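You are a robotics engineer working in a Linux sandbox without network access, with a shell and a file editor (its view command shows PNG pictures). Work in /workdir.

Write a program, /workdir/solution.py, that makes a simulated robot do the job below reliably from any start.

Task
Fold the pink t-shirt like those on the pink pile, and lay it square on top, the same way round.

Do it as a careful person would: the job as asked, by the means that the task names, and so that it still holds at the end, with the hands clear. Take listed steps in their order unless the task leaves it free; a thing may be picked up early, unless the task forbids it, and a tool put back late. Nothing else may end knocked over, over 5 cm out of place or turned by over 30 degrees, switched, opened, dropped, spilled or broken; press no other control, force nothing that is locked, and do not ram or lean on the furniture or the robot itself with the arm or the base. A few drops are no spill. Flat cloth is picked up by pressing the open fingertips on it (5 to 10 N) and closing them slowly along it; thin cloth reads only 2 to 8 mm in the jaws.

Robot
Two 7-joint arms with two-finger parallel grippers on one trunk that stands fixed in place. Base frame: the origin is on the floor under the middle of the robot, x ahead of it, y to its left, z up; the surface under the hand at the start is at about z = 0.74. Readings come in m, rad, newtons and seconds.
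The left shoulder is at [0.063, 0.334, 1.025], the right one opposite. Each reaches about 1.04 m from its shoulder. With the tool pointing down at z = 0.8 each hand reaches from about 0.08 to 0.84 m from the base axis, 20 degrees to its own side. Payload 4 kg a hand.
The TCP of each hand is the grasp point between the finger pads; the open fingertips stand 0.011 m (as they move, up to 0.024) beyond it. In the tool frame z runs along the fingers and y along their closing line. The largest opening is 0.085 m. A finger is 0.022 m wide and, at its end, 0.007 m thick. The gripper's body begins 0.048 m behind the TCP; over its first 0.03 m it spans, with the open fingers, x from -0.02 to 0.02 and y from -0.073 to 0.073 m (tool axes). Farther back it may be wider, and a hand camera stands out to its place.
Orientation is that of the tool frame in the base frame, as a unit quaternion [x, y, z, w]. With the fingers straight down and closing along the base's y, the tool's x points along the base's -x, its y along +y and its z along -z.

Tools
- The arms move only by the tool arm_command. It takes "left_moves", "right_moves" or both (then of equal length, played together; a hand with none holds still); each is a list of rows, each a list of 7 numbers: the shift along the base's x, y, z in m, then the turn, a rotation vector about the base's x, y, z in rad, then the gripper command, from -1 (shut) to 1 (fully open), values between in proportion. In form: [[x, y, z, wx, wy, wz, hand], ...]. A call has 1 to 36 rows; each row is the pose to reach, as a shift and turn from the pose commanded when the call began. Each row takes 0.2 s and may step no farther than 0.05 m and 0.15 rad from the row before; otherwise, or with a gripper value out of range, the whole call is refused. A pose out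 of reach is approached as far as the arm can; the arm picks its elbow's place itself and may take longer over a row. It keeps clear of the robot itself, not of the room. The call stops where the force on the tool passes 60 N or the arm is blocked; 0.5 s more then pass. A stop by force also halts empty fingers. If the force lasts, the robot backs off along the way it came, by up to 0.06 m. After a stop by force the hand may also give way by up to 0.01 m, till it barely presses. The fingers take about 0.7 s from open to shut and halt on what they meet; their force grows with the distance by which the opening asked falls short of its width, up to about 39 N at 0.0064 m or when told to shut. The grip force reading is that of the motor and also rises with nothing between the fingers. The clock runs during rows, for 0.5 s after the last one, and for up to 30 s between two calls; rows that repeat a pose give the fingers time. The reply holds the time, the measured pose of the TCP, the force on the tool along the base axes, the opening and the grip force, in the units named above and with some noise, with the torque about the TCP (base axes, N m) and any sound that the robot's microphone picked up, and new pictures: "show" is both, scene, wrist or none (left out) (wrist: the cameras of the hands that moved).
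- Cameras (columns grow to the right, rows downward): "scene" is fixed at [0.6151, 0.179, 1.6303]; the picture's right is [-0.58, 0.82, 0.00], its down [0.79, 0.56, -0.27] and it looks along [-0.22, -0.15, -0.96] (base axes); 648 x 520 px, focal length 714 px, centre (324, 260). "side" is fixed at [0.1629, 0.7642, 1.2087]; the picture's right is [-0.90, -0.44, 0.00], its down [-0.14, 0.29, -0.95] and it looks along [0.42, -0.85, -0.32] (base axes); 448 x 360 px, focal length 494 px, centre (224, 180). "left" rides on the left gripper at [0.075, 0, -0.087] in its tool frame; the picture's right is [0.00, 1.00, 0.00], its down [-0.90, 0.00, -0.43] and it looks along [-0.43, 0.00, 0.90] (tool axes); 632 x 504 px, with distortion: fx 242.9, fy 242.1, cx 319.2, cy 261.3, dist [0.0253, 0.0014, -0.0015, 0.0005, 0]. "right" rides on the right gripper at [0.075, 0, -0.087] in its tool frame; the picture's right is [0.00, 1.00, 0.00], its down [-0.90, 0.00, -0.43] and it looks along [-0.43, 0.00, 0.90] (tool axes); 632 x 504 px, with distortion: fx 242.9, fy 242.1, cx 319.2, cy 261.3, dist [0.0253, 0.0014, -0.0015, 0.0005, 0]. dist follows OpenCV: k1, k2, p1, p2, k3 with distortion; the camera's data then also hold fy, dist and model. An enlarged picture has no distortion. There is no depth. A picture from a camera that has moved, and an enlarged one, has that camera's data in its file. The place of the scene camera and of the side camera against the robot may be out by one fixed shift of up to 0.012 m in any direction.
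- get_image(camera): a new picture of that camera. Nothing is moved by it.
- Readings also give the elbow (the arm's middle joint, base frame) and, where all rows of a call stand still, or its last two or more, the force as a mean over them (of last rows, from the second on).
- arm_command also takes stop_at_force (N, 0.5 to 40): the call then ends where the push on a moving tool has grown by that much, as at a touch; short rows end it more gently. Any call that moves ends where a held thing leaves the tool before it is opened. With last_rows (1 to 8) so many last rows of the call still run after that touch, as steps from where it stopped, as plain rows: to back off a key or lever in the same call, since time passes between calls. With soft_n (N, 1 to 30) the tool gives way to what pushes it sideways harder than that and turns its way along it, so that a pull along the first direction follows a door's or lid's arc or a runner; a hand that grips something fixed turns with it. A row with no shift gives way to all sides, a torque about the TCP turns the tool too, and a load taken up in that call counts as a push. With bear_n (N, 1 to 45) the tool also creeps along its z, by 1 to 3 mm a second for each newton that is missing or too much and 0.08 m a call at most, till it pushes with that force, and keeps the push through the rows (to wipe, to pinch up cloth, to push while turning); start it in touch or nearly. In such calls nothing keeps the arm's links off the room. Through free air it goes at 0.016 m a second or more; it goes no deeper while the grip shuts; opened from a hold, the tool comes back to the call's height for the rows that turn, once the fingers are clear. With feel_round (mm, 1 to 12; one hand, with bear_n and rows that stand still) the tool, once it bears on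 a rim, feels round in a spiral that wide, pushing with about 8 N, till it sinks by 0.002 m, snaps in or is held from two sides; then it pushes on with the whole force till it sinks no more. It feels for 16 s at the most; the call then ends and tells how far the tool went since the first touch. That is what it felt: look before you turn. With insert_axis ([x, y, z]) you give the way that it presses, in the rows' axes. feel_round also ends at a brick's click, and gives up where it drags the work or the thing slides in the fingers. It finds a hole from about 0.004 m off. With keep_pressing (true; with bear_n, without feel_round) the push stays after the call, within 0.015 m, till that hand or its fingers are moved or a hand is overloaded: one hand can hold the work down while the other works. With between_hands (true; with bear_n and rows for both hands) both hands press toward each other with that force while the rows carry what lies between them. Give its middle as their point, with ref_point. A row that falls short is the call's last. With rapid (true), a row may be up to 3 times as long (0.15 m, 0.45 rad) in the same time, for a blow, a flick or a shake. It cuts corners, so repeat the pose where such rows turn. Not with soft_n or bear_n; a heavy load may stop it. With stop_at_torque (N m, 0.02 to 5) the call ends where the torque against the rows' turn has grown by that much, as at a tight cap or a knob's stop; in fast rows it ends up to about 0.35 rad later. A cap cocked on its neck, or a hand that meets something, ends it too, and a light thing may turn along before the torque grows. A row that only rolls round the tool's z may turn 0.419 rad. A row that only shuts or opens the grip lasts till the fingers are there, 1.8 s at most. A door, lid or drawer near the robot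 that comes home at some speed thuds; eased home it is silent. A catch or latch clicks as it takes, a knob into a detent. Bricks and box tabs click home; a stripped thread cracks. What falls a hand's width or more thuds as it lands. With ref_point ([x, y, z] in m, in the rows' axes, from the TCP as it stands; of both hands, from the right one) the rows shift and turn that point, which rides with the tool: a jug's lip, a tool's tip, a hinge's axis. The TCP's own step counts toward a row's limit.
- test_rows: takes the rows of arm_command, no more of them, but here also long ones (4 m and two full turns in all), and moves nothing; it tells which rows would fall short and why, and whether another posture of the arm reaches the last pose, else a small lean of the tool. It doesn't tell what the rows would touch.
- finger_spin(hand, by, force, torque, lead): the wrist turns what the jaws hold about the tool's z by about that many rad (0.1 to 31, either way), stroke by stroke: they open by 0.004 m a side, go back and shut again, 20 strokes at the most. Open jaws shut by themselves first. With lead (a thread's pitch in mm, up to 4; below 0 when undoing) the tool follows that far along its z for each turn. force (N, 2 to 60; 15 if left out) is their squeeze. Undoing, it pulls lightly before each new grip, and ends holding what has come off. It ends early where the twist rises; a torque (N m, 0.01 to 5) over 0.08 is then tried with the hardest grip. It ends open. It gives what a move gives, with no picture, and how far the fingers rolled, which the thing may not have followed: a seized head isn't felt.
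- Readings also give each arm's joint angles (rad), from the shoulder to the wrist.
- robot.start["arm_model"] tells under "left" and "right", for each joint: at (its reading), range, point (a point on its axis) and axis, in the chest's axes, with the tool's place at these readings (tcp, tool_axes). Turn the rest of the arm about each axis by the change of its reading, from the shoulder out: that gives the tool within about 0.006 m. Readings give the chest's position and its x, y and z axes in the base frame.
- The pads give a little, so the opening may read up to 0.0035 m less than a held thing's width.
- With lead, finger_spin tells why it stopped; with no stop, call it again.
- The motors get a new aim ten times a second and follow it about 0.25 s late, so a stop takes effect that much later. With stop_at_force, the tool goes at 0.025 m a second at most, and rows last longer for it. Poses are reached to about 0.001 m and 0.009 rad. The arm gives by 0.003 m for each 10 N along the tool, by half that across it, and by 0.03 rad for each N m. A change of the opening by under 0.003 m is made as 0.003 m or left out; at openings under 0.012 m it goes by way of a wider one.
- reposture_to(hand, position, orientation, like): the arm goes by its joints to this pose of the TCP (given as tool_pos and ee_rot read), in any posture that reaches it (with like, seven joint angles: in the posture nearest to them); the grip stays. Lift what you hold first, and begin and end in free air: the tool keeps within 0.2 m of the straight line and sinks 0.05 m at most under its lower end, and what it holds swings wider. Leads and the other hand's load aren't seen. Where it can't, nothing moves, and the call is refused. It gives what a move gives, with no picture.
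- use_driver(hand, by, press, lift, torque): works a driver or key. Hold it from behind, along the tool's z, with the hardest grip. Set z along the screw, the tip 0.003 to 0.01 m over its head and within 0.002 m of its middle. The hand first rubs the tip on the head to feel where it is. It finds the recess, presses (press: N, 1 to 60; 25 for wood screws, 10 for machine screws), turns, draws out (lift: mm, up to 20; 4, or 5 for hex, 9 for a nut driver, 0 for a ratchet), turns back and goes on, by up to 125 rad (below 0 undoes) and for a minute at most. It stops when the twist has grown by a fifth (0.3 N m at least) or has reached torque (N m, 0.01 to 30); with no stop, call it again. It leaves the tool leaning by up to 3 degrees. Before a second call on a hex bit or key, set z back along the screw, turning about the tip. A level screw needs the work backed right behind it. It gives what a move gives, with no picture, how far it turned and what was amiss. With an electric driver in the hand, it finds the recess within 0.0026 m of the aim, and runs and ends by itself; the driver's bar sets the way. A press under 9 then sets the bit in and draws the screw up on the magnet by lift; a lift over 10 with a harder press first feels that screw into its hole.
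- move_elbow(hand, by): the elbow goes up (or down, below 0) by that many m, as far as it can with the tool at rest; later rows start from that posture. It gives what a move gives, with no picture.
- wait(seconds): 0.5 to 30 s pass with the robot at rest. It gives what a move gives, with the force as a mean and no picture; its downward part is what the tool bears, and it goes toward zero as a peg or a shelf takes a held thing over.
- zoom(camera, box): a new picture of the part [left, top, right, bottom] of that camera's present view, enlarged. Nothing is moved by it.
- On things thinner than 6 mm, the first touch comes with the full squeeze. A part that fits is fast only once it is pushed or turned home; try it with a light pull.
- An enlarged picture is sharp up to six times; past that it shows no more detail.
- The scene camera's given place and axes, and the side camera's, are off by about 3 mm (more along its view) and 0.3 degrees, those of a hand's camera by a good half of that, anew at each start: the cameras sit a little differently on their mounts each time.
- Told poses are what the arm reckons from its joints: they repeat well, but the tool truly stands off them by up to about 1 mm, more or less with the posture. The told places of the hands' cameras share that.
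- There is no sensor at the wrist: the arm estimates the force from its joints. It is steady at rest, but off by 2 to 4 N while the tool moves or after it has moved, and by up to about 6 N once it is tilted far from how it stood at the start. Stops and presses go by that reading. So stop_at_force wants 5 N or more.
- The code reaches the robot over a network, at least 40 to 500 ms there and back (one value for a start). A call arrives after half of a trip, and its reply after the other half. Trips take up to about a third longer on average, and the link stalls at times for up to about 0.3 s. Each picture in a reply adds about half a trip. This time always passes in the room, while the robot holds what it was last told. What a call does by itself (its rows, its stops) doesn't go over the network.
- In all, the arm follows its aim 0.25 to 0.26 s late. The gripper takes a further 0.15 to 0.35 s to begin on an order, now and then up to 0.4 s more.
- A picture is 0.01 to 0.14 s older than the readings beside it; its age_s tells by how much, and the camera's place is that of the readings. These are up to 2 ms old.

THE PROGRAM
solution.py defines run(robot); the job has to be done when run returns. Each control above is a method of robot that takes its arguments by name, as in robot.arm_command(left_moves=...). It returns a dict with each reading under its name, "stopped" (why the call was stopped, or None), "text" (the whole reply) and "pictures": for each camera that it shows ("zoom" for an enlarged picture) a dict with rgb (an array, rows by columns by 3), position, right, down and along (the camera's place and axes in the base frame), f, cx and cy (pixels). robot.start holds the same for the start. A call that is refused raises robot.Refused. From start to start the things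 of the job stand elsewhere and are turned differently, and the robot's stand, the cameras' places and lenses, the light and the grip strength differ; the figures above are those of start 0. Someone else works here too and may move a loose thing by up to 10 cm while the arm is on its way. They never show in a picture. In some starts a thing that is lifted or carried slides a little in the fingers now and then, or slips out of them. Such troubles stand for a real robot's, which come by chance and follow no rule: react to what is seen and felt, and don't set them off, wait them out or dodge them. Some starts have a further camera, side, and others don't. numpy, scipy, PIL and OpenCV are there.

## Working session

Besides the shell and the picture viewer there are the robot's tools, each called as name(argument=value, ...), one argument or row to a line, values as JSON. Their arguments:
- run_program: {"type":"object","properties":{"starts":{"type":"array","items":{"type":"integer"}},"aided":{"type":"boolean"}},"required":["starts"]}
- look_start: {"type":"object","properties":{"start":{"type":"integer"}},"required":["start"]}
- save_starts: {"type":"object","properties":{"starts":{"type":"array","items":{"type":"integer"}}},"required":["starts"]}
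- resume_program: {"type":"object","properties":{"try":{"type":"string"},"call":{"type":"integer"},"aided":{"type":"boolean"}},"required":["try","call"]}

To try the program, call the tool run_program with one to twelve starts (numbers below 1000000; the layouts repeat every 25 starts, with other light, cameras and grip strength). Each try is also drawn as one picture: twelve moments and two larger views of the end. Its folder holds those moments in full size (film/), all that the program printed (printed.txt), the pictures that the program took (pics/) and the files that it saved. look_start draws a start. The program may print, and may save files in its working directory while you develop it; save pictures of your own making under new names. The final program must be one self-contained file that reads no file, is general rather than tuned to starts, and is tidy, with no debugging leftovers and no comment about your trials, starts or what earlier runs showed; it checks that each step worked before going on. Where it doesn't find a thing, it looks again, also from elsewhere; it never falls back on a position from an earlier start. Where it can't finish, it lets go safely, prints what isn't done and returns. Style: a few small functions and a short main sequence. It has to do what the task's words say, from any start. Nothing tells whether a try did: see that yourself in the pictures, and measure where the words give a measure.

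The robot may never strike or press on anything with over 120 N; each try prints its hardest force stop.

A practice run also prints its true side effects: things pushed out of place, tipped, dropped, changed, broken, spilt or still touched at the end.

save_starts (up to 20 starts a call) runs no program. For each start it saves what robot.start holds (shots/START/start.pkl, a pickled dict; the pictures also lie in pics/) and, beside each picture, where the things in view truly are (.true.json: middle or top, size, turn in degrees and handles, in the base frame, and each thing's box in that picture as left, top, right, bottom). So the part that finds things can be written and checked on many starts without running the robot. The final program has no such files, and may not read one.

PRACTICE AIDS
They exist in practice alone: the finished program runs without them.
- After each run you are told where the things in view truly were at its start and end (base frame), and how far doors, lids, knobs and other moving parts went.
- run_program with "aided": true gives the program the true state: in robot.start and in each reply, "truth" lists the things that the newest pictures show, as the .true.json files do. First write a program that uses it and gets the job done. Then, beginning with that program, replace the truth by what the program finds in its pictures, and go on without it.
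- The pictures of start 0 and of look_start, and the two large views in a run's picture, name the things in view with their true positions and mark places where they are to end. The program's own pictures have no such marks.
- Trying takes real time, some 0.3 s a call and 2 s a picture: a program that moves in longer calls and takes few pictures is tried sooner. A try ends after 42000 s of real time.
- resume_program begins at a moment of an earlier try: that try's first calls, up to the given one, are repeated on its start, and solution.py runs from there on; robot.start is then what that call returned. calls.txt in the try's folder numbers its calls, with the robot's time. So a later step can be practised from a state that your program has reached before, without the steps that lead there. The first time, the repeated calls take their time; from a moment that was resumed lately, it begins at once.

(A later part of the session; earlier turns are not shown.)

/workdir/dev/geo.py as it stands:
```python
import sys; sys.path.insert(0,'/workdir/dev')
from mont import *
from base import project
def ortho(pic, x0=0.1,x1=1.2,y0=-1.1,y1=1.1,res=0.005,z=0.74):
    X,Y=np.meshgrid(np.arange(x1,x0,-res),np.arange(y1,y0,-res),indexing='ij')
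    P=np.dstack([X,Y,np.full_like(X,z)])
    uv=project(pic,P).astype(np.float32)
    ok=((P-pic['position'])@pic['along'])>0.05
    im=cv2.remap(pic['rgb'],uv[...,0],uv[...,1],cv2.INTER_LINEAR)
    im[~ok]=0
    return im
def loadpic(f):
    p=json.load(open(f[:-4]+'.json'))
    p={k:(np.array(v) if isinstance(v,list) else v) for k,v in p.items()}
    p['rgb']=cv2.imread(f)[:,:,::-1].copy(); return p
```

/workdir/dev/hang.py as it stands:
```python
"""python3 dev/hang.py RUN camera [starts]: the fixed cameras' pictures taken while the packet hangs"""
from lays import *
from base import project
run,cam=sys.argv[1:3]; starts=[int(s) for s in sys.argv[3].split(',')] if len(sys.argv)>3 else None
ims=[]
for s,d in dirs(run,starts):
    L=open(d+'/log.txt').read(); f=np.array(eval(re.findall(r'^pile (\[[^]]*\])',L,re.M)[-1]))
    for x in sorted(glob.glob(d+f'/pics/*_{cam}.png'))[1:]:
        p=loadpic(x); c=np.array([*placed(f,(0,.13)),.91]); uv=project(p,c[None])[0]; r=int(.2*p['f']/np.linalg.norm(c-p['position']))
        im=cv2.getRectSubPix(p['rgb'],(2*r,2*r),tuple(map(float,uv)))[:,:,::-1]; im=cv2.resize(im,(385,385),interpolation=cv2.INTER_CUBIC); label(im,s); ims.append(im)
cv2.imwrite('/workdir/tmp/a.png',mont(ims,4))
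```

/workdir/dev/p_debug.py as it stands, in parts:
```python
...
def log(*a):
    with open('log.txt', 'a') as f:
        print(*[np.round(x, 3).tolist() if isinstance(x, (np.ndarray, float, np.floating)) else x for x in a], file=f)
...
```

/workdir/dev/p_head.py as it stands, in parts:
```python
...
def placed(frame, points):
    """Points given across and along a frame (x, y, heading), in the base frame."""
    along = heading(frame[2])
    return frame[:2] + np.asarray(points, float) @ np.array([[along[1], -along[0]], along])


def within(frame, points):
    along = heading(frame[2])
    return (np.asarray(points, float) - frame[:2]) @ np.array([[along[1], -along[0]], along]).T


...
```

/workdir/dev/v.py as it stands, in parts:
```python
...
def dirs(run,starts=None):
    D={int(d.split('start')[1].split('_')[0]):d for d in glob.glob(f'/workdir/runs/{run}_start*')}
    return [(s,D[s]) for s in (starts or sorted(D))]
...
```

```bash
cd /workdir && sed -n 1,45p runs/015_start7/log.txt | cut -c1-330; grep -n "^pile" runs/015_start7/log.txt
```

```text
variant 7 {'shoulder': {1: 0.09, -1: 0.086}, 'hem': {1: 0.083, -1: 0.077}, 'crease': 0.014, 'apart': 0.07, 'end': 0.024, 'pitch_cost': 0.4, 'hang': 0.5, 'lay': 0.6}
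#1 t=3.5 real=2 rows=14 rapid | l:[0.4756, 0.3023, 1.2444] F[0.5, 1.3, 0.2] w0.0851 e[0.17, 0.34, 1.43] q [-0.0, 0.3, -0.1, 0.9, 0.0, 1.9, -0.0] | r:[0.475, -0.3023, 1.2447] F[1.6, 0.0, -2.1] w0.0851 e[0.17, -0.29, 1.43] q [0.4, 0.3, 0.5, 0.9, -0.1, 1.9, 0.1] 
#2 get_image {'camera': 'left'}
   truth [[0.364, 0.24, 0.742], [0.415, 0.203, 0.767], [0.323, 0.309, 0.742], [0.376, 0.135, 0.741]] [0.492, 0.311, 0.743] 0.2 0.82 [[0.314, 0.305, 0.748], [0.334, 0.081, 0.756], [0.502, 0.2, 0.762], [0.507, 0.322, 0.742]]
#3 get_image {'camera': 'right'}
#4 t=6.1 real=5 rows=2 rapid | l:[0.6329, 0.3464, 1.2147] F[2.0, 1.2, 0.8] w0.0851 e[0.25, 0.35, 1.4] q [-0.1, 0.5, -0.1, 0.8, 0.0, 1.6, -0.0] | r:[0.6328, -0.3468, 1.2144] F[-0.6, 0.1, -0.7] w0.0851 e[0.25, -0.3, 1.4] q [0.2, 0.5, 0.5, 0.8, -0.3, 1.6, 0.1] 
#5 get_image {'camera': 'left'}
#6 get_image {'camera': 'right'}
#7 t=10.2 real=11 rows=4 rapid | l:[0.4217, 0.6195, 1.1046] F[-0.6, 0.2, 1.4] w0.0851 e[0.18, 0.42, 1.42] q [-0.6, 0.4, 0.1, 1.2, -0.0, 1.6, 0.1] | r:[0.4568, -0.2097, 1.0653] F[0.0, 2.0, -0.7] w0.0851 e[0.15, -0.28, 1.43] q [0.6, 0.3, 0.4, 1.5, -0.1, 1.4, 0.1] 
#8 get_image {'camera': 'right'}
   truth [0.453, -0.207, 0.771] -106.0
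   truth [0.463, -0.207, 0.75] -108.0
#9 get_image {'camera': 'left'}
pile [0.455, -0.209, -0.291, 0.772] table [0.234, -0.496] [1.034, 0.804]
#10 t=14.5 real=17 rows=5 rapid | l:[0.4336, 0.2122, 1.1653] F[1.1, 1.1, 0.5] w0.0851 e[0.16, 0.33, 1.43] q [0.1, 0.2, -0.3, 1.2, 0.1, 1.8, -0.1] | r:[0.4195, -0.6232, 1.1043] F[1.3, -0.2, -0.4] w0.0851 e[0.23, -0.37, 1.41] q [-0.2, 0.4, 0.8, 1.2, -0.3, 1.6, 0.3] 
#11 get_image {'camera': 'left'}
#12 get_image {'camera': 'right'}
state [0.534, 0.249, -0.403] 0.011 0.036 0.0 False
middle [0.6, 0.14] tip [0.334, 0.285] 2.466 0.284
#13 t=17.2 real=21 rows=1 rapid | r:[0.4199, -0.6207, 1.1045] F[0.8, 0.1, -1.7] w0.0851 e[0.23, -0.37, 1.41] q [-0.2, 0.4, 0.8, 1.2, -0.3, 1.6, 0.3] 
#14 t=20.1 real=23 rows=4 rapid | l:[0.3338, 0.2854, 0.8446] F[-0.6, 0.9, 1.6] w0.04 e[0.19, 0.35, 1.42] q [-0.1, 0.3, -0.3, 2.3, 0.2, 0.5, 0.3] 
#15 t=21.5 real=51 rows=3 | l:[0.3338, 0.2855, 0.7706] F[2.2, 2.1, 1.2] w0.04 e[0.28, 0.33, 1.39] q [0.0, 0.5, -0.2, 2.4, 0.3, 0.2, 0.2] 
#16 t=27.6 real=221 rows=3 bear_n | l:[0.334, 0.2858, 0.7667] F[1.4, 1.0, 5.3] w0.0044 e[0.28, 0.32, 1.38] q [0.1, 0.6, -0.1, 2.4, 0.4, 0.2, 0.2] 
#17 t=30.7 real=314 rows=10 rapid | l:[0.638, 0.0009, 1.3065] F[-1.1, 0.3, -0.1] w0.0044 e[0.26, 0.29, 1.39] q [0.2, 0.5, -0.4, 0.6, 0.0, 1.4, -0.2] 
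#18 t=34.9 real=407 rows=17 | l:[0.5748, 0.5653, 0.892] F[1.2, 1.7, 0.4] w0.0044 e[0.3, 0.49, 1.33] q [-0.6, 0.8, -0.2, 1.3, 0.2, 1.1, 0.7] | r:[0.5469, 0.07, 1.1639] F[0.0, -0.6, -0.9] w0.0851 e[0.25, -0.16, 1.36] q [0.8, 0.7, 0.2, 0.6, -0.2, 1.7, 0.1] 
#19 get_image {'camera': 'right'}
   truth [[0.718, 0.064, 0.752], [0.651, 0.235, 0.754], [0.552, 0.575, 0.868], [0.693, 0.156, 0.741]] [0.626, 0.381, 0.743] 0.3 0.884 [[0.552, 0.575, 0.868], [0.674, 0.088, 0.742], [0.737, 0.093, 0.749], [0.584, 0.577, 0.853]]
far end [0.722, 0.066] [-0.262, 0.965]
#20 t=36.9 real=450 rows=4 rapid | r:[0.7188, 0.0854, 0.8424] F[-0.9, -1.1, -4.2] w0.0405 e[0.36, -0.09, 1.19] q [0.7, 1.2, 0.4, 0.6, -0.3, 1.1, -0.2] 
#21 t=38.4 real=484 rows=3 | r:[0.7196, 0.0863, 0.7728] F[1.0, -0.6, 0.1] w0.0407 e[0.37, -0.08, 1.16] q [0.7, 1.2, 0.3, 0.7, -0.3, 1.0, -0.2] 
#22 t=41.7 real=587 rows=3 bear_n | r:[0.7254, 0.0898, 0.7679] F[-0.8, 0.3, 7.4] w0.0023 e[0.37, -0.08, 1.16] q [0.7, 1.2, 0.3, 0.6, -0.3, 1.0, -0.2] 
#23 t=44.6 real=660 rows=6 rapid | l:[0.6969, 0.3737, 1.0623] F[2.2, 1.0, -0.2] w0.0039 e[0.36, 0.38, 1.32] q [-0.2, 0.8, -0.3, 0.6, 0.2, 1.6, 0.7] | r:[0.6941, -0.0975, 1.0531] F[-0.4, 1.2, 0.1] w0.0023 e[0.34, -0.2, 1.31] q [0.5, 0.8, 0.3, 0.6, -0.3, 1.5, -0.3] 
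gap 0.47
#24 t=47.4 real=722 rows=4 rapid | l:[0.7503, 0.3741, 1.1203] F[2.1, 0.3, 0.6] w0.0039 e[0.32, 0.38, 1.35] q [-0.2, 0.7, -0.3, 0.7, 0.2, 1.3, 0.7] | r:[0.751, -0.104, 1.123] F[0.6, 0.3, 0.4] w0.0023 e[0.33, -0.25, 1.34] q [0.3, 0.7, 0.2, 0.7, -0.4, 1.3, -0.2] 
#25 t=51.1 real=826 rows=14 | l:[0.4126, 0.3757, 0.7861] F[-0.2, 0.0, -0.7] w0.0039 e[0.28, 0.41, 1.38] q [-0.3, 0.6, -0.2, 2.1, 0.3, 0.5, 0.5] | r:[0.419, -0.0952, 0.8017] F[0.2, 0.9, 1.5] w0.0023 e[0.24, -0.16, 1.36] q [0.8, 0.6, 0.3, 1.9, -0.3, 0.6, -0.3] STOP stopped in row 14 (right hand): the force on the tool passed its l
setback the t-shirt slipped or caught on the way
#26 t=57.5 real=1007 rows=27 | l:[0.5469, 0.525, 0.8039] F[0.7, 0.9, 1.4] w0.0039 e[0.31, 0.5, 1.32] q [-0.6, 0.8, -0.4, 1.5, 0.3, 0.9, 0.8] | r:[0.555, 0.0551, 0.8044] F[0.3, -1.2, -0.3] w0.0023 e[0.3, -0.07, 1.25] q [0.8, 1.0, 0.4, 1.1, -0.4, 1.1, -0.5] 
#27 t=59.1 real=1044 rows=1 | l:[0.547, 0.525, 0.805] F[-0.2, 0.7, 0.2] w0.0352 e[0.31, 0.5, 1.32] q [-0.6, 0.8, -0.4, 1.5, 0.3, 0.9, 0.8] | r:[0.554, 0.0555, 0.804] F[0.0, -1.3, -0.3] w0.0357 e[0.3, -0.07, 1.25] q [0.8, 1.0, 0.4, 1.1, -0.4, 1.1, -0.5] 
#28 t=61.1 real=1092 rows=2 | l:[0.5475, 0.525, 0.884] F[-0.7, 0.3, 0.2] w0.0352 e[0.28, 0.49, 1.35] q [-0.6, 0.7, -0.4, 1.4, 0.3, 1.1, 0.9] | r:[0.5544, 0.0546, 0.8837] F[-0.2, -0.7, -1.4] w0.0357 e[0.29, -0.08, 1.28] q [0.8, 0.9, 0.4, 1.0, -0.4, 1.3, -0.5] 
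#29 t=63.2 real=1094 rows=5 rapid | l:[0.4748, 0.3955, 1.2441] F[-0.1, 0.0, 2.9] w0.0851 e[0.17, 0.37, 1.43] q [-0.3, 0.3, -0.3, 0.9, 0.1, 1.9, -0.1] | r:[0.4521, -0.2146, 1.2441] F[0.1, -1.2, -1.0] w0.0851 e[0.14, -0.28, 1.44] q [0.6, 0.2, 0.5, 1.0, -0.1, 1.9, 0.1] 
#30 get_image {'camera': 'left'}
   truth [[0.498, 0.022, 0.753], [0.589, 0.184, 0.744], [0.539, 0.548, 0.742], [0.727, 0.102, 0.742]] [0.63, 0.365, 0.742] 0.42 0.783 [[0.478, 0.027, 0.752], [0.727, 0.09, 0.75], [0.607, 0.51, 0.747], [0.527, 0.546, 0.746]]
#31 get_image {'camera': 'right'}
#32 t=65.4 real=1097 rows=2 rapid | l:[0.6359, 0.4269, 1.2127] F[-0.4, 1.2, -0.2] w0.0851 e[0.25, 0.39, 1.39] q [-0.3, 0.5, -0.3, 0.7, 0.2, 1.6, -0.1] | r:[0.636, -0.2673, 1.2121] F[0.5, -0.5, -0.5] w0.0851 e[0.25, -0.27, 1.39] q [0.4, 0.5, 0.6, 0.7, -0.3, 1.7, 0.2] 
#33 get_image {'camera': 'left'}
14:pile [0.455, -0.209, -0.291, 0.772] table [0.234, -0.496] [1.034, 0.804]
79:pile [0.444, -0.217, -0.193, 0.772]
215:pile [0.442, -0.231, 0.0, 0.772]
```

```bash
cd /workdir && grep -v "^#\|truth" runs/015_start4/log.txt | cut -c1-220 | head -120
```

```text
variant 4 {'shoulder': {1: 0.09, -1: 0.086}, 'hem': {1: 0.083, -1: 0.077}, 'crease': 0.014, 'apart': 0.07, 'end': 0.024, 'pitch_cost': 0.4, 'hang': 0.0, 'lay': 0.6}
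pile [0.614, -0.767, 0.159, 0.775] table [0.332, -1.1] [1.122, 0.14]
state [0.329, -0.467, 2.292] 0.011 0.038 0.0 False
middle [0.6, -0.26] tip [0.448, -0.432] 2.692 0.058
far end [0.628, -0.328] [0.023, 1.0]
gap 0.47
state [0.605, -0.161, 0.483] 0.006 0.084 0.0 False
middle [0.6, -0.26] tip [0.603, -0.442] -1.051 -1.0
state [0.707, -0.282, 0.269] 0.008 0.053 0.0 False
middle [0.6, -0.26] tip [0.513, -0.276] 2.876 -0.126
far end [0.66, -0.168] [-0.223, 0.975]
gap 0.369
state [0.639, -0.029, 0.802] 0.009 0.105 0.183 False
middle [0.6, -0.26] tip [0.513, -0.213] 0.0 1.0
far end [0.578, -0.076] [-0.039, 0.999]
gap 0.31
state [0.369, -0.124, 2.679] 0.007 0.073 0.0 False
middle [0.6, -0.26] tip [0.565, 0.02] 0.674 1.0
far end [0.662, -0.332] [-0.315, 0.949]
gap 0.47
state [0.629, -0.119, 0.757] 0.006 0.106 0.0 True
middle [0.6, -0.26] tip [0.697, -0.396] -1.105 -1.0
state [0.752, -0.254, 0.169] 0.01 0.066 0.0 False
middle [0.6, -0.26] tip [0.742, -0.311] -0.258 1.0
state [0.558, -0.391, -2.48] 0.01 0.062 0.0 False
middle [0.6, -0.26] tip [0.58, -0.276] 0.0 1.0
far end [0.576, -0.02] [0.046, 0.999]
gap 0.245
state [0.544, -0.209, -0.17] 0.01 0.054 0.0 False
middle [0.6, -0.26] tip [0.543, -0.156] 0.508 1.0
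far end [0.588, -0.26] [-0.31, 0.951]
gap 0.47
state [0.396, -0.055, 1.562] 0.008 0.104 0.073 False
middle [0.6, -0.26] tip [0.639, -0.198] 0.485 1.0
far end [0.628, -0.332] [-0.49, 0.871]
gap 0.47
setback the t-shirt would not lie flat
state [0.605, -0.115, 0.754] 0.005 0.1 0.0 False
plan 0.9620000123977661 [0.848, -0.16, 0.0] ('left', 'right')
shoulder hang [-0.189, -0.09] turn -0.734
hem [[0.129, -0.335], [-0.183, -0.295]]
state [0.838, -0.184, -0.044] 0.007 0.174 0.988 True
middle [0.6, -0.26] tip [0.695, -0.429] -1.907 -1.0
state [0.641, -0.44, -1.727] 0.011 0.069 0.0 False
middle [0.6, -0.26] tip [0.521, -0.242] 2.402 0.348
far end [0.74, -0.328] [-0.562, 0.827]
gap 0.47
state [0.608, -0.435, -0.898] 0.006 0.097 0.085 True
middle [0.6, -0.26] tip [0.383, -0.5] -2.761 -0.773
state [0.648, -0.124, 0.766] 0.009 0.051 0.0 False
middle [0.6, -0.26] tip [0.699, -0.234] -1.118 -1.0
REPOSTURE clock: 625.5
left_tool_pos: [0.4201, 0.6194, 1.1044]
left_ee_rot: [0.956, 0.295, -0.001, 0.001]
left_force: [-0.2, -0.1, 1.6]
left_torque: [0.03, 0.14, -0.07]
left_grip_width: 0.0405
left_grasp_force: 0.1
left_joint angles: [-0.7, 0.361, -0.031, 1.223, 0.009, 1.559, 0.072]
left_elbow: [0.1701, 0.4298, 1.418]
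right_tool_pos: [0.4198, -0.6201, 1.102]
right_ee_rot: [0.956, -0.295, -0.003, -0.001]
right_force: [-0.5, -1.0, 0.1]
right_torque: [0.19, 0.0, 0.04]
right_grip_width: 0.0851
right_grasp_force: 0.1
right_joint angles: [-0.504, 0.365, 0.276, 1.236, -0.096, 1.56, 0.166]
right_elbow: [0.1901,
far end [0.632, -0.154] [0.018, 1.0]
gap 0.361
state [0.596, -0.319, -0.538] 0.008 0.088 0.0 False
middle [0.6, -0.26] tip [0.626, -0.026] 0.576 1.0
far end [0.612, -0.316] [-0.245, 0.97]
gap 0.467
state [0.599, -0.182, 0.56] 0.005 0.097 0.0 False
plan 0.9620000123977661 [0.848, -0.16, 0.0] ('left', 'right')
shoulder hang [-0.189, -0.09] turn -0.562
hem [[0.129, -0.337], [-0.169, -0.305]]
state [0.85, -0.162, -0.045] 0.006 0.172 1.0 False
side 1 [[0.256, -0.122], [0.243, -0.147], [0.125, -0.474], [0.183, -0.449], [0.182, -0.404]]
fold [0.395, -0.295, 0.743, -0.102, 0.098, -0.011, 0.0] [0.689, -0.384, 0.742, -0.098, 0.1, -0.005, 0.0] [0.407, -0.174, 0.758, -0.102, 0.009, -0.905, 0.0] [0.714, -0.125, 0.758, -0.098, 0.296, -0.614, 0.0]
frame [0.854, -0.168, -0.081] 0.006 [0.61, -0.067, -0.045] [0.364, 0.496]
side -1 [[-0.267, -0.12], [-0.255, -0.145], [-0.125, -0.468], [-0.163, -0.443], [-0.165, -0.398]]
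REPOSTURE clock: 793.9
left_tool_pos: [0.42, 0.6201, 1.1042]
left_ee_rot: [0.955, 0.297, 0.001, -0.001]
left_force: [-0.5, 0.5, 0.8]
left_torque: [-0.13, -0.06, -0.08]
left_grip_width: 0.0401
left_grasp_force: 0.0
left_joint angles: [-0.696, 0.358, -0.024, 1.23, 0.01, 1.548, 0.072]
left_elbow: [0.169, 0.4281, 1.419]
right_tool_pos: [0.7233, 0.0698, 0.8596]
right_ee_rot: [0.982, 0.008, 0.188, 0.017]
right_force: [0.2, -1.2, 1.0]
right_torque: [0.03, 0.19, 0.17]
right_grip_width: 0.0405
right_grasp_force: 0.1
right_joint angles: [0.728, 1.114, 0.311, 0.679, -0.038, 1.073, -0.6]
right_elbow: [0.346, -0.083
REPOSTURE clock: 800.9
left_tool_pos: [0.4201, 0.6201, 1.1041]
left_ee_rot: [0.955, 0.296, 0.001, -0.002]
left_force: [-1.4, -0.2, 1.7]
left_torque: [-0.13, -0.11, -0.06]
left_grip_width: 0.0401
left_grasp_force: 0.0
left_joint angles: [-0.695, 0.358, -0.024, 1.23, 0.01, 1.55, 0.072]
left_elbow: [0.169, 0.4281, 1.419]
right_tool_pos: [0.4199, -0.62, 1.1047]
right_ee_rot: [0.955, -0.297, 0.0, 0.001]
right_force: [-0.3, -1.0, 0.9]
right_torque: [0.25, -0.06, 0.16]
right_grip_width: 0.0405
right_grasp_force: 0.0
right_joint angles: [-0.688, 0.36, -0.014, 1.227, 0.007, 1.555, 0.073]
right_elbow: [0.171, -0.
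fold [0.436, 0.006, 0.746, -0.08, 0.4, -0.034, 0.0] [0.743, 0.073, 0.745, -0.082, 0.4, -0.028, 0.0] [0.426, -0.118, 0.758, -0.08, 0.598, 0.709, 0.0] [0.719, -0.216, 0.758, -0.082, 0.472, 0.865, 0.0]
frame [0.85, -0.167, -0.058] 0.007 [0.605, -0.157, -0.055] [0.196, 0.49]
fold [0.409, -0.088, 0.743, 1.51, 0.003, -0.006, 0.0] [0.389, -0.206, 0.744, -1.622, 0.005, 0.102, 0.0] [0.85, -0.114, 0.768, 1.51, 0.37, -0.871, 0.0] [0.856, -0.233, 0.768, -1.622, 0.3, 0.232, 0.0]
```

```bash
cd /workdir && cat dev/pk.py && cat dev/lays.py && python3 dev/pk.py 015 10,24,4,5,7,0 'fold @2,packet@0,packet@1' .2 6 2>&1 | tail -30
```

```text
"""python3 dev/pk.py RUN starts marker[,marker] half : stitched looks that follow log markers"""
from lays import *
run=sys.argv[1]; starts=[int(s) for s in sys.argv[2].split(',')] if sys.argv[2] else None
marks=sys.argv[3].split(','); half=float(sys.argv[4]); cols=int(sys.argv[5]); n=min(1560//cols,390); ims=[]
for s,d in dirs(run,starts):
    L=open(d+'/log.txt').read(); pile=np.array(eval(re.search(r'^pile (\[[^]]*\])',L,re.M).group(1)))
    for mk in marks:
        mk,_,k=mk.partition('@'); found=looks_after(d,mk)
        try: found=[found[int(k)]] if k else found
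        except IndexError: found=[]
        if not found: ims.append(np.zeros((n,n,3),np.uint8))
        for g,rest in found:
            pics=[loadpic(f) for f in g]; m=largest(View(pics,.755,pile).cloth)
            if not m.any(): ims.append(np.zeros((n,n,3),np.uint8)); continue
            c=(cells_of(m).min(axis=0)+cells_of(m).max(axis=0))/2
            im=stitched(pics,c,half,n,.755); label(im,f'{s} {mk} #{os.path.basename(g[0])[:3]}'); ims.append(im)
cv2.imwrite('/workdir/tmp/a.png',mont(ims,cols))
"""python3 dev/lays.py RUN [starts] : the looks after each diagonal lay, cached as masks"""
from v import *
import geo,pickle
def stitched(pics,c,half,n,z=.748):
    O=[geo.ortho(p,c[0]-half,c[0]+half,c[1]-half,c[1]+half,2*half/n,z)[:n,:n,::-1].astype(float) for p in pics[:2]]
    if len(O)==1: return O[0].astype(np.uint8).copy()
    ok=[ndimage.binary_erosion(o.sum(axis=2)>0,iterations=2,border_value=1) for o in O]; both=ok[0]&ok[1]
    if both.any(): O[1]*=np.median(O[0][both],axis=0)/np.median(O[1][both],axis=0)
    use=ok[0]&((np.indices((n,n))[1]<n/2)|~ok[1]); return np.where(use[...,None],O[0],O[1]).clip(0,255).astype(np.uint8).copy()
def looks_after(d,marker):
    """picture groups that follow each log line that begins with marker"""
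    L=open(d+'/log.txt').read(); out=[]; G=groups(d); F=[f for g in G for f in g]
    for m in re.finditer('^'+marker,L,re.M):
        k=len(re.findall(r"get_image \{'camera': '(?:left|right)'",L[:m.start()]))
        g=[g for g in G if F.index(g[0])>=k and len(g)>1]
        if g: out.append((g[0],L[m.start():]))
    return out
if __name__=='__main__':
    run=sys.argv[1]; starts=[int(s) for s in sys.argv[2].split(',')] if len(sys.argv)>2 and sys.argv[2] else None
    ims=[]; half=.34; n=310
    for s,d in dirs(run,starts):
        L=open(d+'/log.txt').read(); pile=np.array(eval(re.search(r'^pile (\[[^]]*\])',L,re.M).group(1)))
        for g,rest in looks_after(d,'gap'):
            pics=[loadpic(f) for f in g]; v=View(pics,.745,pile); m=largest(v.cloth)
            c=(cells_of(m).min(axis=0)+cells_of(m).max(axis=0))/2
            im=stitched(pics,c,half,n); name=f'{run}_{s}_{os.path.basename(g[0])[:3]}'
            t=re.search(r'truth (\[\[.*?\]\]) (\[.*?\])',rest)
            truth=(np.array(eval(t.group(1))),np.array(eval(t.group(2)))) if t else None
            os.makedirs('/workdir/cache',exist_ok=True)
            pickle.dump(dict(mask=m,printed=v.printed,im=im,c=c,half=half,truth=truth,files=g,pile=pile),open(f'/workdir/cache/lay_{name}.pkl','wb'))
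            px=lambda P:np.round((np.array([c[1]+half,c[0]+half])-np.asarray(P)[...,1::-1])*n/2/half).astype(np.int32)
            st=re.search(r'^state (\[.*?\])',rest,re.M)
            if st: cv2.polylines(im,[px(placed(np.array(eval(st.group(1))),both_halves(PATTERN)))],False,(0,255,0),1)
            if truth:
                for k,p in enumerate([*truth[0],truth[1]]): cv2.putText(im,'0123N'[k],tuple(map(int,px(p)+(-4,4))),0,.45,(255,255,0),1)
            label(im,name[4:]); ims.append(im)
    cv2.imwrite('/workdir/tmp/a.png',mont(ims,5))
```

View /workdir/tmp/a.png

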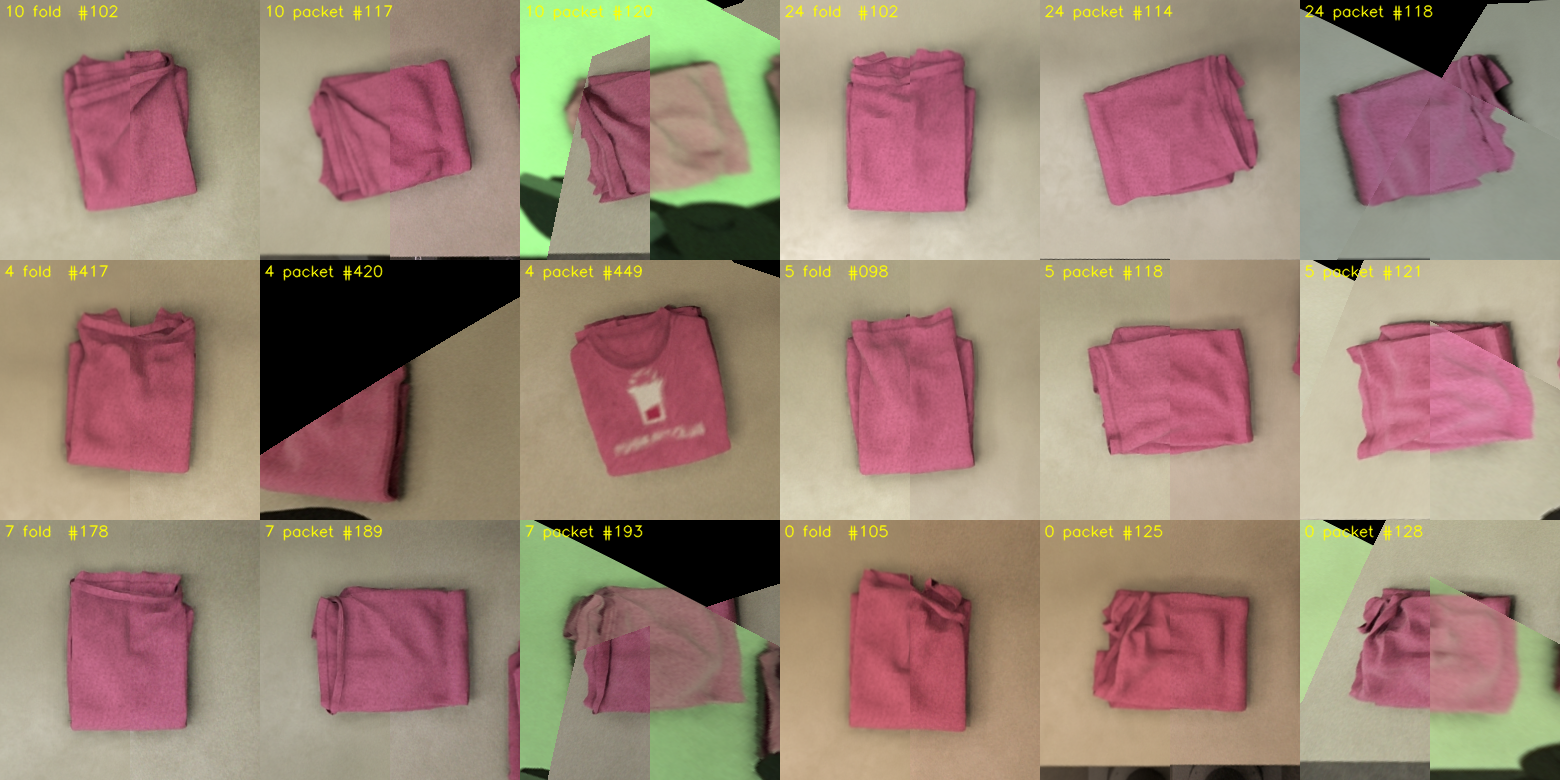

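```bash
cd /workdir && cat > dev/flaps.py <<'EOF'
"""python3 dev/flaps.py RUN : true hem corners and sleeve tips in the shirt's frame after each step"""
from lays import *
run=sys.argv[1]; starts=[int(s) for s in sys.argv[2].split(',')] if len(sys.argv)>2 and sys.argv[2] else None
T=r'truth (\[\[.*?\]\]) (\[.*?\]) ([\d.]+) ([\d.]+) (\[\[.*\]\])'
for s,d in dirs(run,starts):
    L=open(d+'/log.txt').read(); print(s)
    for m in re.finditer(r'^(frame|packet|check) (\[[^]]*\])(.*)',L,re.M):
        t=re.findall(T,L[:m.start()])[-1]; own=np.array(eval(t[0])); neck=np.array(eval(t[1]))
        f=np.array(eval(m.group(2))) if m.group(1)!='check' else np.array(eval(re.findall(r'^pile (\[[^]]*\])',L[:m.start()],re.M)[-1]))
        sg=1 if m.group(1)=='frame' else -1
        if m.group(1)=='packet': f=f+(0,0,np.pi); sg=1
        if m.group(1)=='frame': f=np.array([*placed(f,(0,-.12)),f[2]])
        q=lambda c:'(%4d %4d %3d)'%(*np.round(within(f,c[:2])*(sg,1)*1000),round((c[2]-.74)*1000))
        print('   %-6s'%m.group(1),'hem',q(own[0]),q(own[1]),'sleeves',q(own[2]),q(own[3]),'neck',q(neck),m.group(3)[:60] if m.group(1)=='packet' else '')
EOF
python3 dev/flaps.py 015 2>&1 | grep -v "^   frame.*xxx" | cut -c1-170
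```

```text
0
   frame  hem (  48 -307  33) (-130 -353   8) sleeves (-260   13   7) ( -63  -14  28) neck (   2  104   2) 
   frame  hem (  54 -304  26) ( -10 -356  13) sleeves (  64    2  30) ( -20  -20  17) neck (   4  107   2) 
   packet hem (  45   98   9) ( -13  121   2) sleeves (  69    9  16) ( -23  -30  16) neck (   2   93   2)  [0.187, 0.245] 0.903
   packet hem (  45   99   8) ( -14  116   2) sleeves (  68    6  17) ( -24  -28  16) neck (   1   96   2)  [0.184, 0.238] 0.908
   check  hem (  98   94  49) ( -48  118  44) sleeves (  63   26  62) ( -26   10  54) neck (   1  112  42) 
1
   frame  hem (  27 -362  23) (-154 -341  13) sleeves (-264    7  12) ( -58  -14  31) neck (  -4  102   2) 
   frame  hem (  26 -356  22) ( -23 -336  14) sleeves (  66    4  30) ( -10  -11  18) neck (   1  111   2) 
   packet hem (  23  102   5) ( -38   91   5) sleeves (  66   16  11) ( -11  -19  17) neck (  -5  101   2)  [0.188, 0.24] 0.911
   packet hem (  21  102   4) ( -39   91   5) sleeves (  67   17  14) ( -12  -18  17) neck (  -5  102   2)  [0.189, 0.23] 0.927
   check  hem (  82  111  45) ( -66   75  56) sleeves (  47   44  57) ( -27   26  52) neck (  -4  114  42) 
2
   frame  hem (  40 -338  33) (-163 -361   5) sleeves (-255   14  10) ( -64  -14  28) neck (   0  103   2) 
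   frame  hem (  38 -335  24) ( -14 -352  21) sleeves (  51   -4  28) ( -19   -6  12) neck (   2  108   2) 
   packet hem (  42  107   3) ( -16  117   2) sleeves (  51   -3  19) ( -20  -21   9) neck (   2   89   2)  [0.192, 0.248] 0.916
   packet hem (  37  118   2) ( -13  111   2) sleeves (  52  -10  20) ( -19  -21  11) neck (   6   90   2)  [0.191, 0.245] 0.896
   check  hem (  47  122  66) ( -74  127  48) sleeves (  34   45  50) ( -37   19  54) neck (   8  115  60) 
4
   frame  hem (  42 -367  21) (-161 -337   1) sleeves (-261    3   7) ( -54   -5  29) neck ( -11   99   2) 
   frame  hem (  34 -363  22) ( -26 -332  40) sleeves (  60    4  26) ( -11    0  15) neck (  -4  103   2) 
   packet hem (  39  127   2) ( -31  123   2) sleeves (  52   -9  16) ( -15  -24  15) neck (  -9   74   2)  [0.197, 0.254] 0.9
   packet hem (  41  127   2) ( -30  125   2) sleeves (  54   -8  19) ( -17  -20  15) neck ( -10   80   2)  [0.197, 0.256] 0.886
   check  hem ( 130  130   2) ( -69  143  48) sleeves (  31   41  47) (  21   89  46) neck ( -33  117  50) 
5
   frame  hem (  28 -368  17) (-166 -356   5) sleeves (-261   12   7) ( -70    8  16) neck (   1  104   2) 
   frame  hem (  11 -360  15) (  -7 -333  20) sleeves (  54   13  30) ( -52   15  13) neck (  11  115   2) 
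   packet hem (  10  124   2) ( -49   85   5) sleeves (  51   13  15) ( -57    0  10) neck (   8   94   1)  [0.2, 0.251] 0.877
   packet hem (   6  120   2) ( -53   79   6) sleeves (  51   11  14) ( -57   -6  10) neck (   4   92   1)  [0.201, 0.245] 0.872
   check  hem (  33  115  47) ( -28  105  46) sleeves (  52   42  50) ( -44   38  57) neck (  22  116  49) 
7
   frame  hem (  45 -368  14) (-158 -360  10) sleeves (-254   -1  15) ( -67   -1  22) neck (   3  100   2) 
   frame  hem (  38 -359  14) ( -20 -344  25) sleeves (  26  -24  26) ( -51   16  21) neck (   6  113   2) 
   packet hem (  17  125   2) ( -24  115   2) sleeves (  14  -38  15) ( -56   -6  18) neck (   1   88   2)  [0.194, 0.248] 0.915
   packet hem (  19  124   2) ( -27  111   2) sleeves (  16  -36  14) ( -56   -6  17) neck (  -1   89   2)  [0.195, 0.241] 0.905
   check  hem (  63  121  43) ( -48  116  47) sleeves (  18   13  52) ( -52   35  59) neck (  -2  112  49) 
9
   frame  hem (  26 -367  17) (-152 -322   9) sleeves (-264    3   6) ( -73    2  20) neck (  -4  105   2) 
   frame  hem (  22 -364  16) ( -24 -321  24) sleeves (  66   -4  35) ( -32    5  17) neck (  -3  107   2) 
   packet hem (  19  126  11) ( -50  105   6) sleeves (  71   -2  15) ( -36   -9  16) neck (  -1   87   2)  [0.193, 0.25] 0.91
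   packet hem (  27  122   9) ( -47  107   6) sleeves (  72   -5  17) ( -36   -6  17) neck (   2   91   2)  [0.192, 0.248] 0.908
   check  hem (  74  127  41) ( -74  116  55) sleeves (  68   34  52) ( -42   33  54) neck (   0  122  50) 
10
   frame  hem (  24 -370  17) (-143 -332   6) sleeves (-261   10   5) ( -61    2  20) neck (   6   99   2) 
   frame  hem (  15 -356  10) ( -21 -317  23) sleeves (  72   16  32) ( -36   12  17) neck (   4  111   2) 
   packet hem (   8  122  11) ( -43   81   9) sleeves (  71   26  17) ( -41   11  17) neck (  -1  109   2)  [0.193, 0.24] 0.881
   packet hem (  11  110   9) ( -45   76   9) sleeves (  70   15  20) ( -44    6  17) neck (  -3  105   2)  [0.194, 0.235] 0.886
   check  hem (  91  108  42) ( -76   85  46) sleeves (  46   60  50) ( -59   53  66) neck (   0  122  32) 
13
   frame  hem (  41 -358  23) (-158 -357   6) sleeves (-256    9   5) ( -64   -8  30) neck (   4  103   2) 
   frame  hem (  50 -357  16) ( -17 -356  18) sleeves (  70   14  27) ( -18   -3  16) neck (   8  110   2) 
   packet hem (  50  116  18) ( -12  129   2) sleeves (  72    1  15) ( -20  -22  16) neck (   8   85   2)  [0.192, 0.252] 0.882
   packet hem (  43  116  11) ( -18  121   2) sleeves (  68   -4  16) ( -25  -26  15) neck (   4   82   2)  [0.19, 0.246] 0.898
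   check  hem (  58  121  47) ( -43  122  53) sleeves (  63   17  53) ( -26    3  53) neck (   7  102  55) 
21
   frame  hem (  27 -373   9) (-137 -305   2) sleeves (-257    5  12) ( -66    3  22) neck (   3  100   2) 
   frame  hem (  32 -368   9) ( -40 -291  22) sleeves (  61   -7  36) ( -36   -4  22) neck (   4  105   2) 
   packet hem (  28  123   3) ( -46   77   6) sleeves (  68    1  18) ( -42  -15  18) neck (  -2   89   2)  [0.195, 0.251] 0.864
   packet hem (  32  123   3) ( -47   82   6) sleeves (  67    1  19) ( -42  -13  17) neck (  -3   93   2)  [0.195, 0.244] 0.881
   check  hem (  73  120  39) ( -48   87  63) sleeves (  59   25  52) ( -50   24  59) neck (  -2  112  42) 
22
   frame  hem (  36 -363  18) (-166 -352   5) sleeves (-263   13   6) ( -52   -2  35) neck (  -3  106   2) 
   frame  hem (  32 -354  21) ( -16 -341  25) sleeves (  70   15  30) (  -7    4  18) neck (  -1  114   2) 
   packet hem (  25  123   2) ( -11  119   2) sleeves (  71   12  11) ( -13   -8  16) neck (  -2   98   2)  [0.189, 0.243] 0.928
   packet hem (  24  124   2) ( -17  114   2) sleeves (  70   13  13) ( -13   -9  16) neck (  -4   98   2)  [0.188, 0.242] 0.922
   check  hem (  78  133  35) ( -54  117  47) sleeves (  42   61  50) ( -29   43  53) neck ( -17  123  41) 
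24
   frame  hem (  11 -365  20) (-136 -351   2) sleeves (-258    6   4) ( -34    1  30) neck (  -4  104   2) 
   frame  hem (  13 -363  18) ( -41 -350  27) sleeves (  58  -15  31) (  -4    2  20) neck (   1  107   2) 
   packet hem (  11  125   5) ( -45  123   2) sleeves (  53  -13  18) (  -8  -15  17) neck (  -3   82   2)  [0.198, 0.25] 0.916
   packet hem (  15  125   4) ( -50  123   2) sleeves (  52  -14  19) (  -9  -12  17) neck (  -5   86   2)  [0.199, 0.247] 0.892
   check  hem (  36  129  49) (-109  109  43) sleeves (  42   18  50) ( -20   22  50) neck (  -8  111  52) 
```

```bash
cd /workdir && cat dev/hangtruth.py; python3 dev/hangtruth.py 015 2>&1 | cut -c1-200; python3 dev/hang.py 015 side 2>&1 | tail -3
```

```text
from lays import *
run=sys.argv[1]
pat=r'truth (\[\[.*?\]\]) (\[.*?\]) ([\d.]+) ([\d.]+) (\[\[.*\]\])'
fmt=lambda f,P:' '.join('(%4d %4d %4d)'%(*(within(f,p[:2])*1000),p[2]*1000) for p in P)
for s,d in dirs(run):
    L=open(d+'/log.txt').read(); i=L.find('\nstack')
    if i<0: continue
    f=np.array(eval(re.findall(r'^pile (\[[^]]*\])',L[:i],re.M)[-1])); pk=np.array(eval(re.findall(r'^packet (\[[^]]*\])',L[:i],re.M)[-1]))
    t=re.findall(pat,L[:i])[-1]; g=np.array([pk[0],pk[1],pk[2]])
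    print(s,'table',fmt(g,[*eval(t[0]),eval(t[1])]), 'w',re.findall(r'bear_n.*? w([\d.]+).*? w([\d.]+)',L[:i])[-1])
    for t in re.findall(pat,L[i:])[:2]: print('        ',fmt(f,[*eval(t[0]),eval(t[1])]),'|',fmt(f,eval(t[4])))
0 table ( -45  -98  748) (  13 -115  742) ( -67   -5  757) (  23   27  756) (  -1  -96  742) w ('0.0055', '0.006')
         ( -88  158  810) (  47  163  794) ( -60  163  887) (  28  166  929) (   4  187  810) | (  77  132  832) (  97  191  824) ( -88  194  830) ( -93  116  880)
         ( -88  158  810) (  48  162  794) ( -60  163  887) (  28  166  929) (   4  187  810) | (  77  131  832) (  97  192  824) ( -88  194  830) ( -93  116  880)
1 table ( -20 -101  744) (  39  -91  745) ( -66  -16  754) (  11   17  757) (   4 -102  742) w ('0.0065', '0.0068')
         ( -68  137  798) (  69  147  827) ( -39  150  868) (  30  139  906) (  14  165  798) | ( -77   93  846) ( 100  109  847) ( 106  161  821) ( -80  168  972)
         ( -67  139  798) (  70  148  827) ( -39  151  868) (  31  140  905) (  15  164  797) | ( -78   94  845) (  99  110  847) ( 107  163  821) ( -79  169  972)
2 table ( -37 -118  742) (  13 -111  742) ( -51    9  760) (  18   20  751) (  -5  -90  742) w ('0.0051', '0.0051')
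         ( -48  159  792) (  64  153  784) ( -37  153  875) (  34  154  906) (  -4  181  808) | ( -87  122  832) (  89  117  802) ( 105  188  831) ( -97  175  834)
         ( -47  160  792) (  65  153  784) ( -37  153  875) (  35  155  906) (  -5  183  808) | ( -88  124  832) (  89  117  802) ( 105  188  831) ( -97  176  834)
4 table ( -41 -127  742) (  29 -124  742) ( -53    8  759) (  16   19  755) (  10  -79  742) w ('0.0029', '0.0061')
         (-125  144  778) (  54  186  787) ( -37  156  885) ( -18  161  847) (  31  189  824) | (-112  122  824) (  97  143  810) ( 107  216  837) (-114  211  845)
         (-125  144  778) (  54  186  787) ( -37  156  885) ( -18  161  847) (  31  190  824) | (-112  122  824) (  97  143  810) ( 107  216  837) (-114  211  845)
5 table (  -6 -119  742) (  52  -78  746) ( -50  -10  754) (  56    6  750) (  -4  -91  741) w ('0.006', '0.006')
         ( -24  154  798) (  25  166  812) ( -49  161  884) (  48  178  902) ( -18  186  816) | (  86  137  819) (  88  202  849) (-110  180  847) ( -85  136 1032)
         ( -24  154  799) (  25  166  812) ( -49  161  884) (  48  178  902) ( -17  186  816) | (  86  137  820) (  88  202  849) (-110  180  847) ( -85  136 1032)
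7 table ( -19 -124  742) (  27 -111  742) ( -15   35  754) (  56    6  757) (   0  -89  742) w ('0.006', '0.0069')
         ( -63  154  784) (  43  154  796) ( -19  151  904) (  53  172  890) (   2  180  808) | (  94  117  810) ( 110  175  839) (-100  177  837) ( -97  127  806)
         ( -63  155  784) (  44  153  796) ( -19  151  904) (  53  172  890) (   2  180  808) | (  94  116  810) ( 110  174  839) (-100  177  837) ( -97  127  806)
9 table ( -27 -121  749) (  47 -106  746) ( -72    4  757) (  35    6  757) (  -2  -90  742) w ('0.0051', '0.0063')
         ( -55  147  777) (  69  144  793) ( -62  151  881) (  46  158  895) (  13  176  795) | ( -87  112  805) (  73   86  827) ( 104  166  819) ( -79  174  829)
         ( -55  146  777) (  69  144  793) ( -62  151  881) (  46  158  896) (  13  175  795) | ( -87  112  805) (  73   86  827) ( 104  166  819) ( -79  174  829)
10 table ( -10 -109  749) (  45  -75  749) ( -70  -15  760) (  43   -6  757) (   3 -104  742) w ('0.0059', '0.0063')
         ( -98  139  804) (  54  126  820) ( -59  140  860) (  45  156  879) ( -10  172  791) | (-124  117  828) (  49   90  855) (  89  153  821) (-109  174  818)
         ( -98  137  804) (  54  126  820) ( -60  140  860) (  44  155  879) ( -10  170  791) | (-123  113  829) (  50   90  855) (  89  152  821) (-110  172  818)
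13 table ( -43 -115  751) (  17 -120  742) ( -68    4  756) (  25   25  755) (  -4  -82  742) w ('0.006', '0.006')
         ( -43  162  788) (  39  160  790) ( -63  164  902) (  29  161  926) (  -6  182  821) | (  75  107  803) (  95  175  841) ( -95  181  861) ( -84  133  872)
         ( -43  162  788) (  39  160  791) ( -63  164  902) (  29  161  926) (  -5  183  821) | (  75  108  803) (  95  175  841) ( -95  181  861) ( -85  133  872)
21 table ( -31 -123  743) (  47  -81  746) ( -67   -1  759) (  42   13  757) (   3  -93  742) w ('0.0058', '0.0068')
         ( -63  164  785) (  54  171  831) ( -58  173  896) (  49  165  906) (   6  189  809) | ( -97  131  822) (  92  139 1029) (  98  191  819) ( -91  213  829)
         ( -63  165  785) (  54  172  831) ( -58  173  896) (  49  166  906) (   6  190  809) | ( -97  131  822) (  92  139 1029) (  98  192  819) ( -91  213  830)
22 table ( -24 -124  742) (  17 -114  742) ( -70  -13  753) (  12    8  756) (   4  -97  742) w ('0.005', '0.0076')
         ( -66  165  780) (  47  155  802) ( -52  166  880) (  24  150  884) (  18  186  806) | ( -82  129  820) ( 108  131  818) ( 103  182  815) ( -91  191  832)
         ( -67  164  780) (  47  155  802) ( -52  166  880) (  23  150  884) (  19  184  806) | ( -83  128  820) ( 108  131  818) ( 102  181  815) ( -92  190  832)
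24 table ( -14 -125  744) (  49 -123  742) ( -52   13  759) (   9   12  757) (   4  -85  742) w ('0.0043', '0.0055')
         ( -32  150  784) (  97  142  795) ( -43  156  900) (  20  158  905) (   5  181  813) | ( 106  110  814) (  99  183  820) (-103  172  845) ( -74  121  809)
         ( -33  148  785) (  96  141  795) ( -43  156  900) (  20  158  905) (   5  180  813) | ( 105  109  815) (  99  182  820) (-103  171  845) ( -75  120  809)
```

```bash
cd /workdir
cat dev/st.py; python3 dev/st.py 015 4 0:20 2>&1 | tail -22 | cut -c1-150
```

```text
"""python3 dev/st.py RUN starts [from] : the look before each 'state' line, with the fitted outline and truth"""
from lays import *
run=sys.argv[1]; starts=[int(s) for s in sys.argv[2].split(',')]; a,b=[int(x) for x in sys.argv[3].split(':')] if len(sys.argv)>3 else (0,99)
ims=[]; half=.36; n=260 if len(sys.argv)<5 else int(sys.argv[4])
for s,d in dirs(run,starts):
    L=open(d+'/log.txt').read(); G=groups(d); F=[f for g in G for f in g]; redo=max(0,L.find('forced redo'))
    for j,m in list(enumerate(x for x in re.finditer(r'^state (\[.*?\]) (\S+) (\S+) (\S+) (\S+)',L,re.M) if x.start()>redo))[a:b]:
        k=len(re.findall(r"get_image \{'camera': '(?:left|right)'",L[:m.start()])); pile=np.array(eval(re.findall(r'^pile (\[[^]]*\])',L[:m.start()],re.M)[-1]))
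        g=[g for g in G if F.index(g[0])<k][-1]; pics=[loadpic(f) for f in g]; v=View(pics,.745,pile); mk=largest(v.cloth)
        c=(cells_of(mk).min(axis=0)+cells_of(mk).max(axis=0))/2; im=stitched(pics,c,half,n)
        px=lambda P:np.round((np.array([c[1]+half,c[0]+half])-np.asarray(P)[...,1::-1])*n/2/half).astype(np.int32)
        if float(m.group(2))<=.008: cv2.polylines(im,[px(placed(np.array(eval(m.group(1))),both_halves(PATTERN[:8])))],False,(0,255,0),1)
        t=re.findall(r'truth (\[\[.*?\]\]) (\[.*?\])',L[:m.start()])
        if t:
            for q,p in enumerate([*eval(t[-1][0]),eval(t[-1][1])]): cv2.putText(im,'0123N'[q],tuple(map(int,px(p)+(-4,4))),0,.45,(255,255,0),1)
        label(im,f'{s}.{j} {m.group(2)} {m.group(5)[0]}'); ims.append(im)
cv2.imwrite('/workdir/tmp/a.png',mont(ims,1560//n))
```

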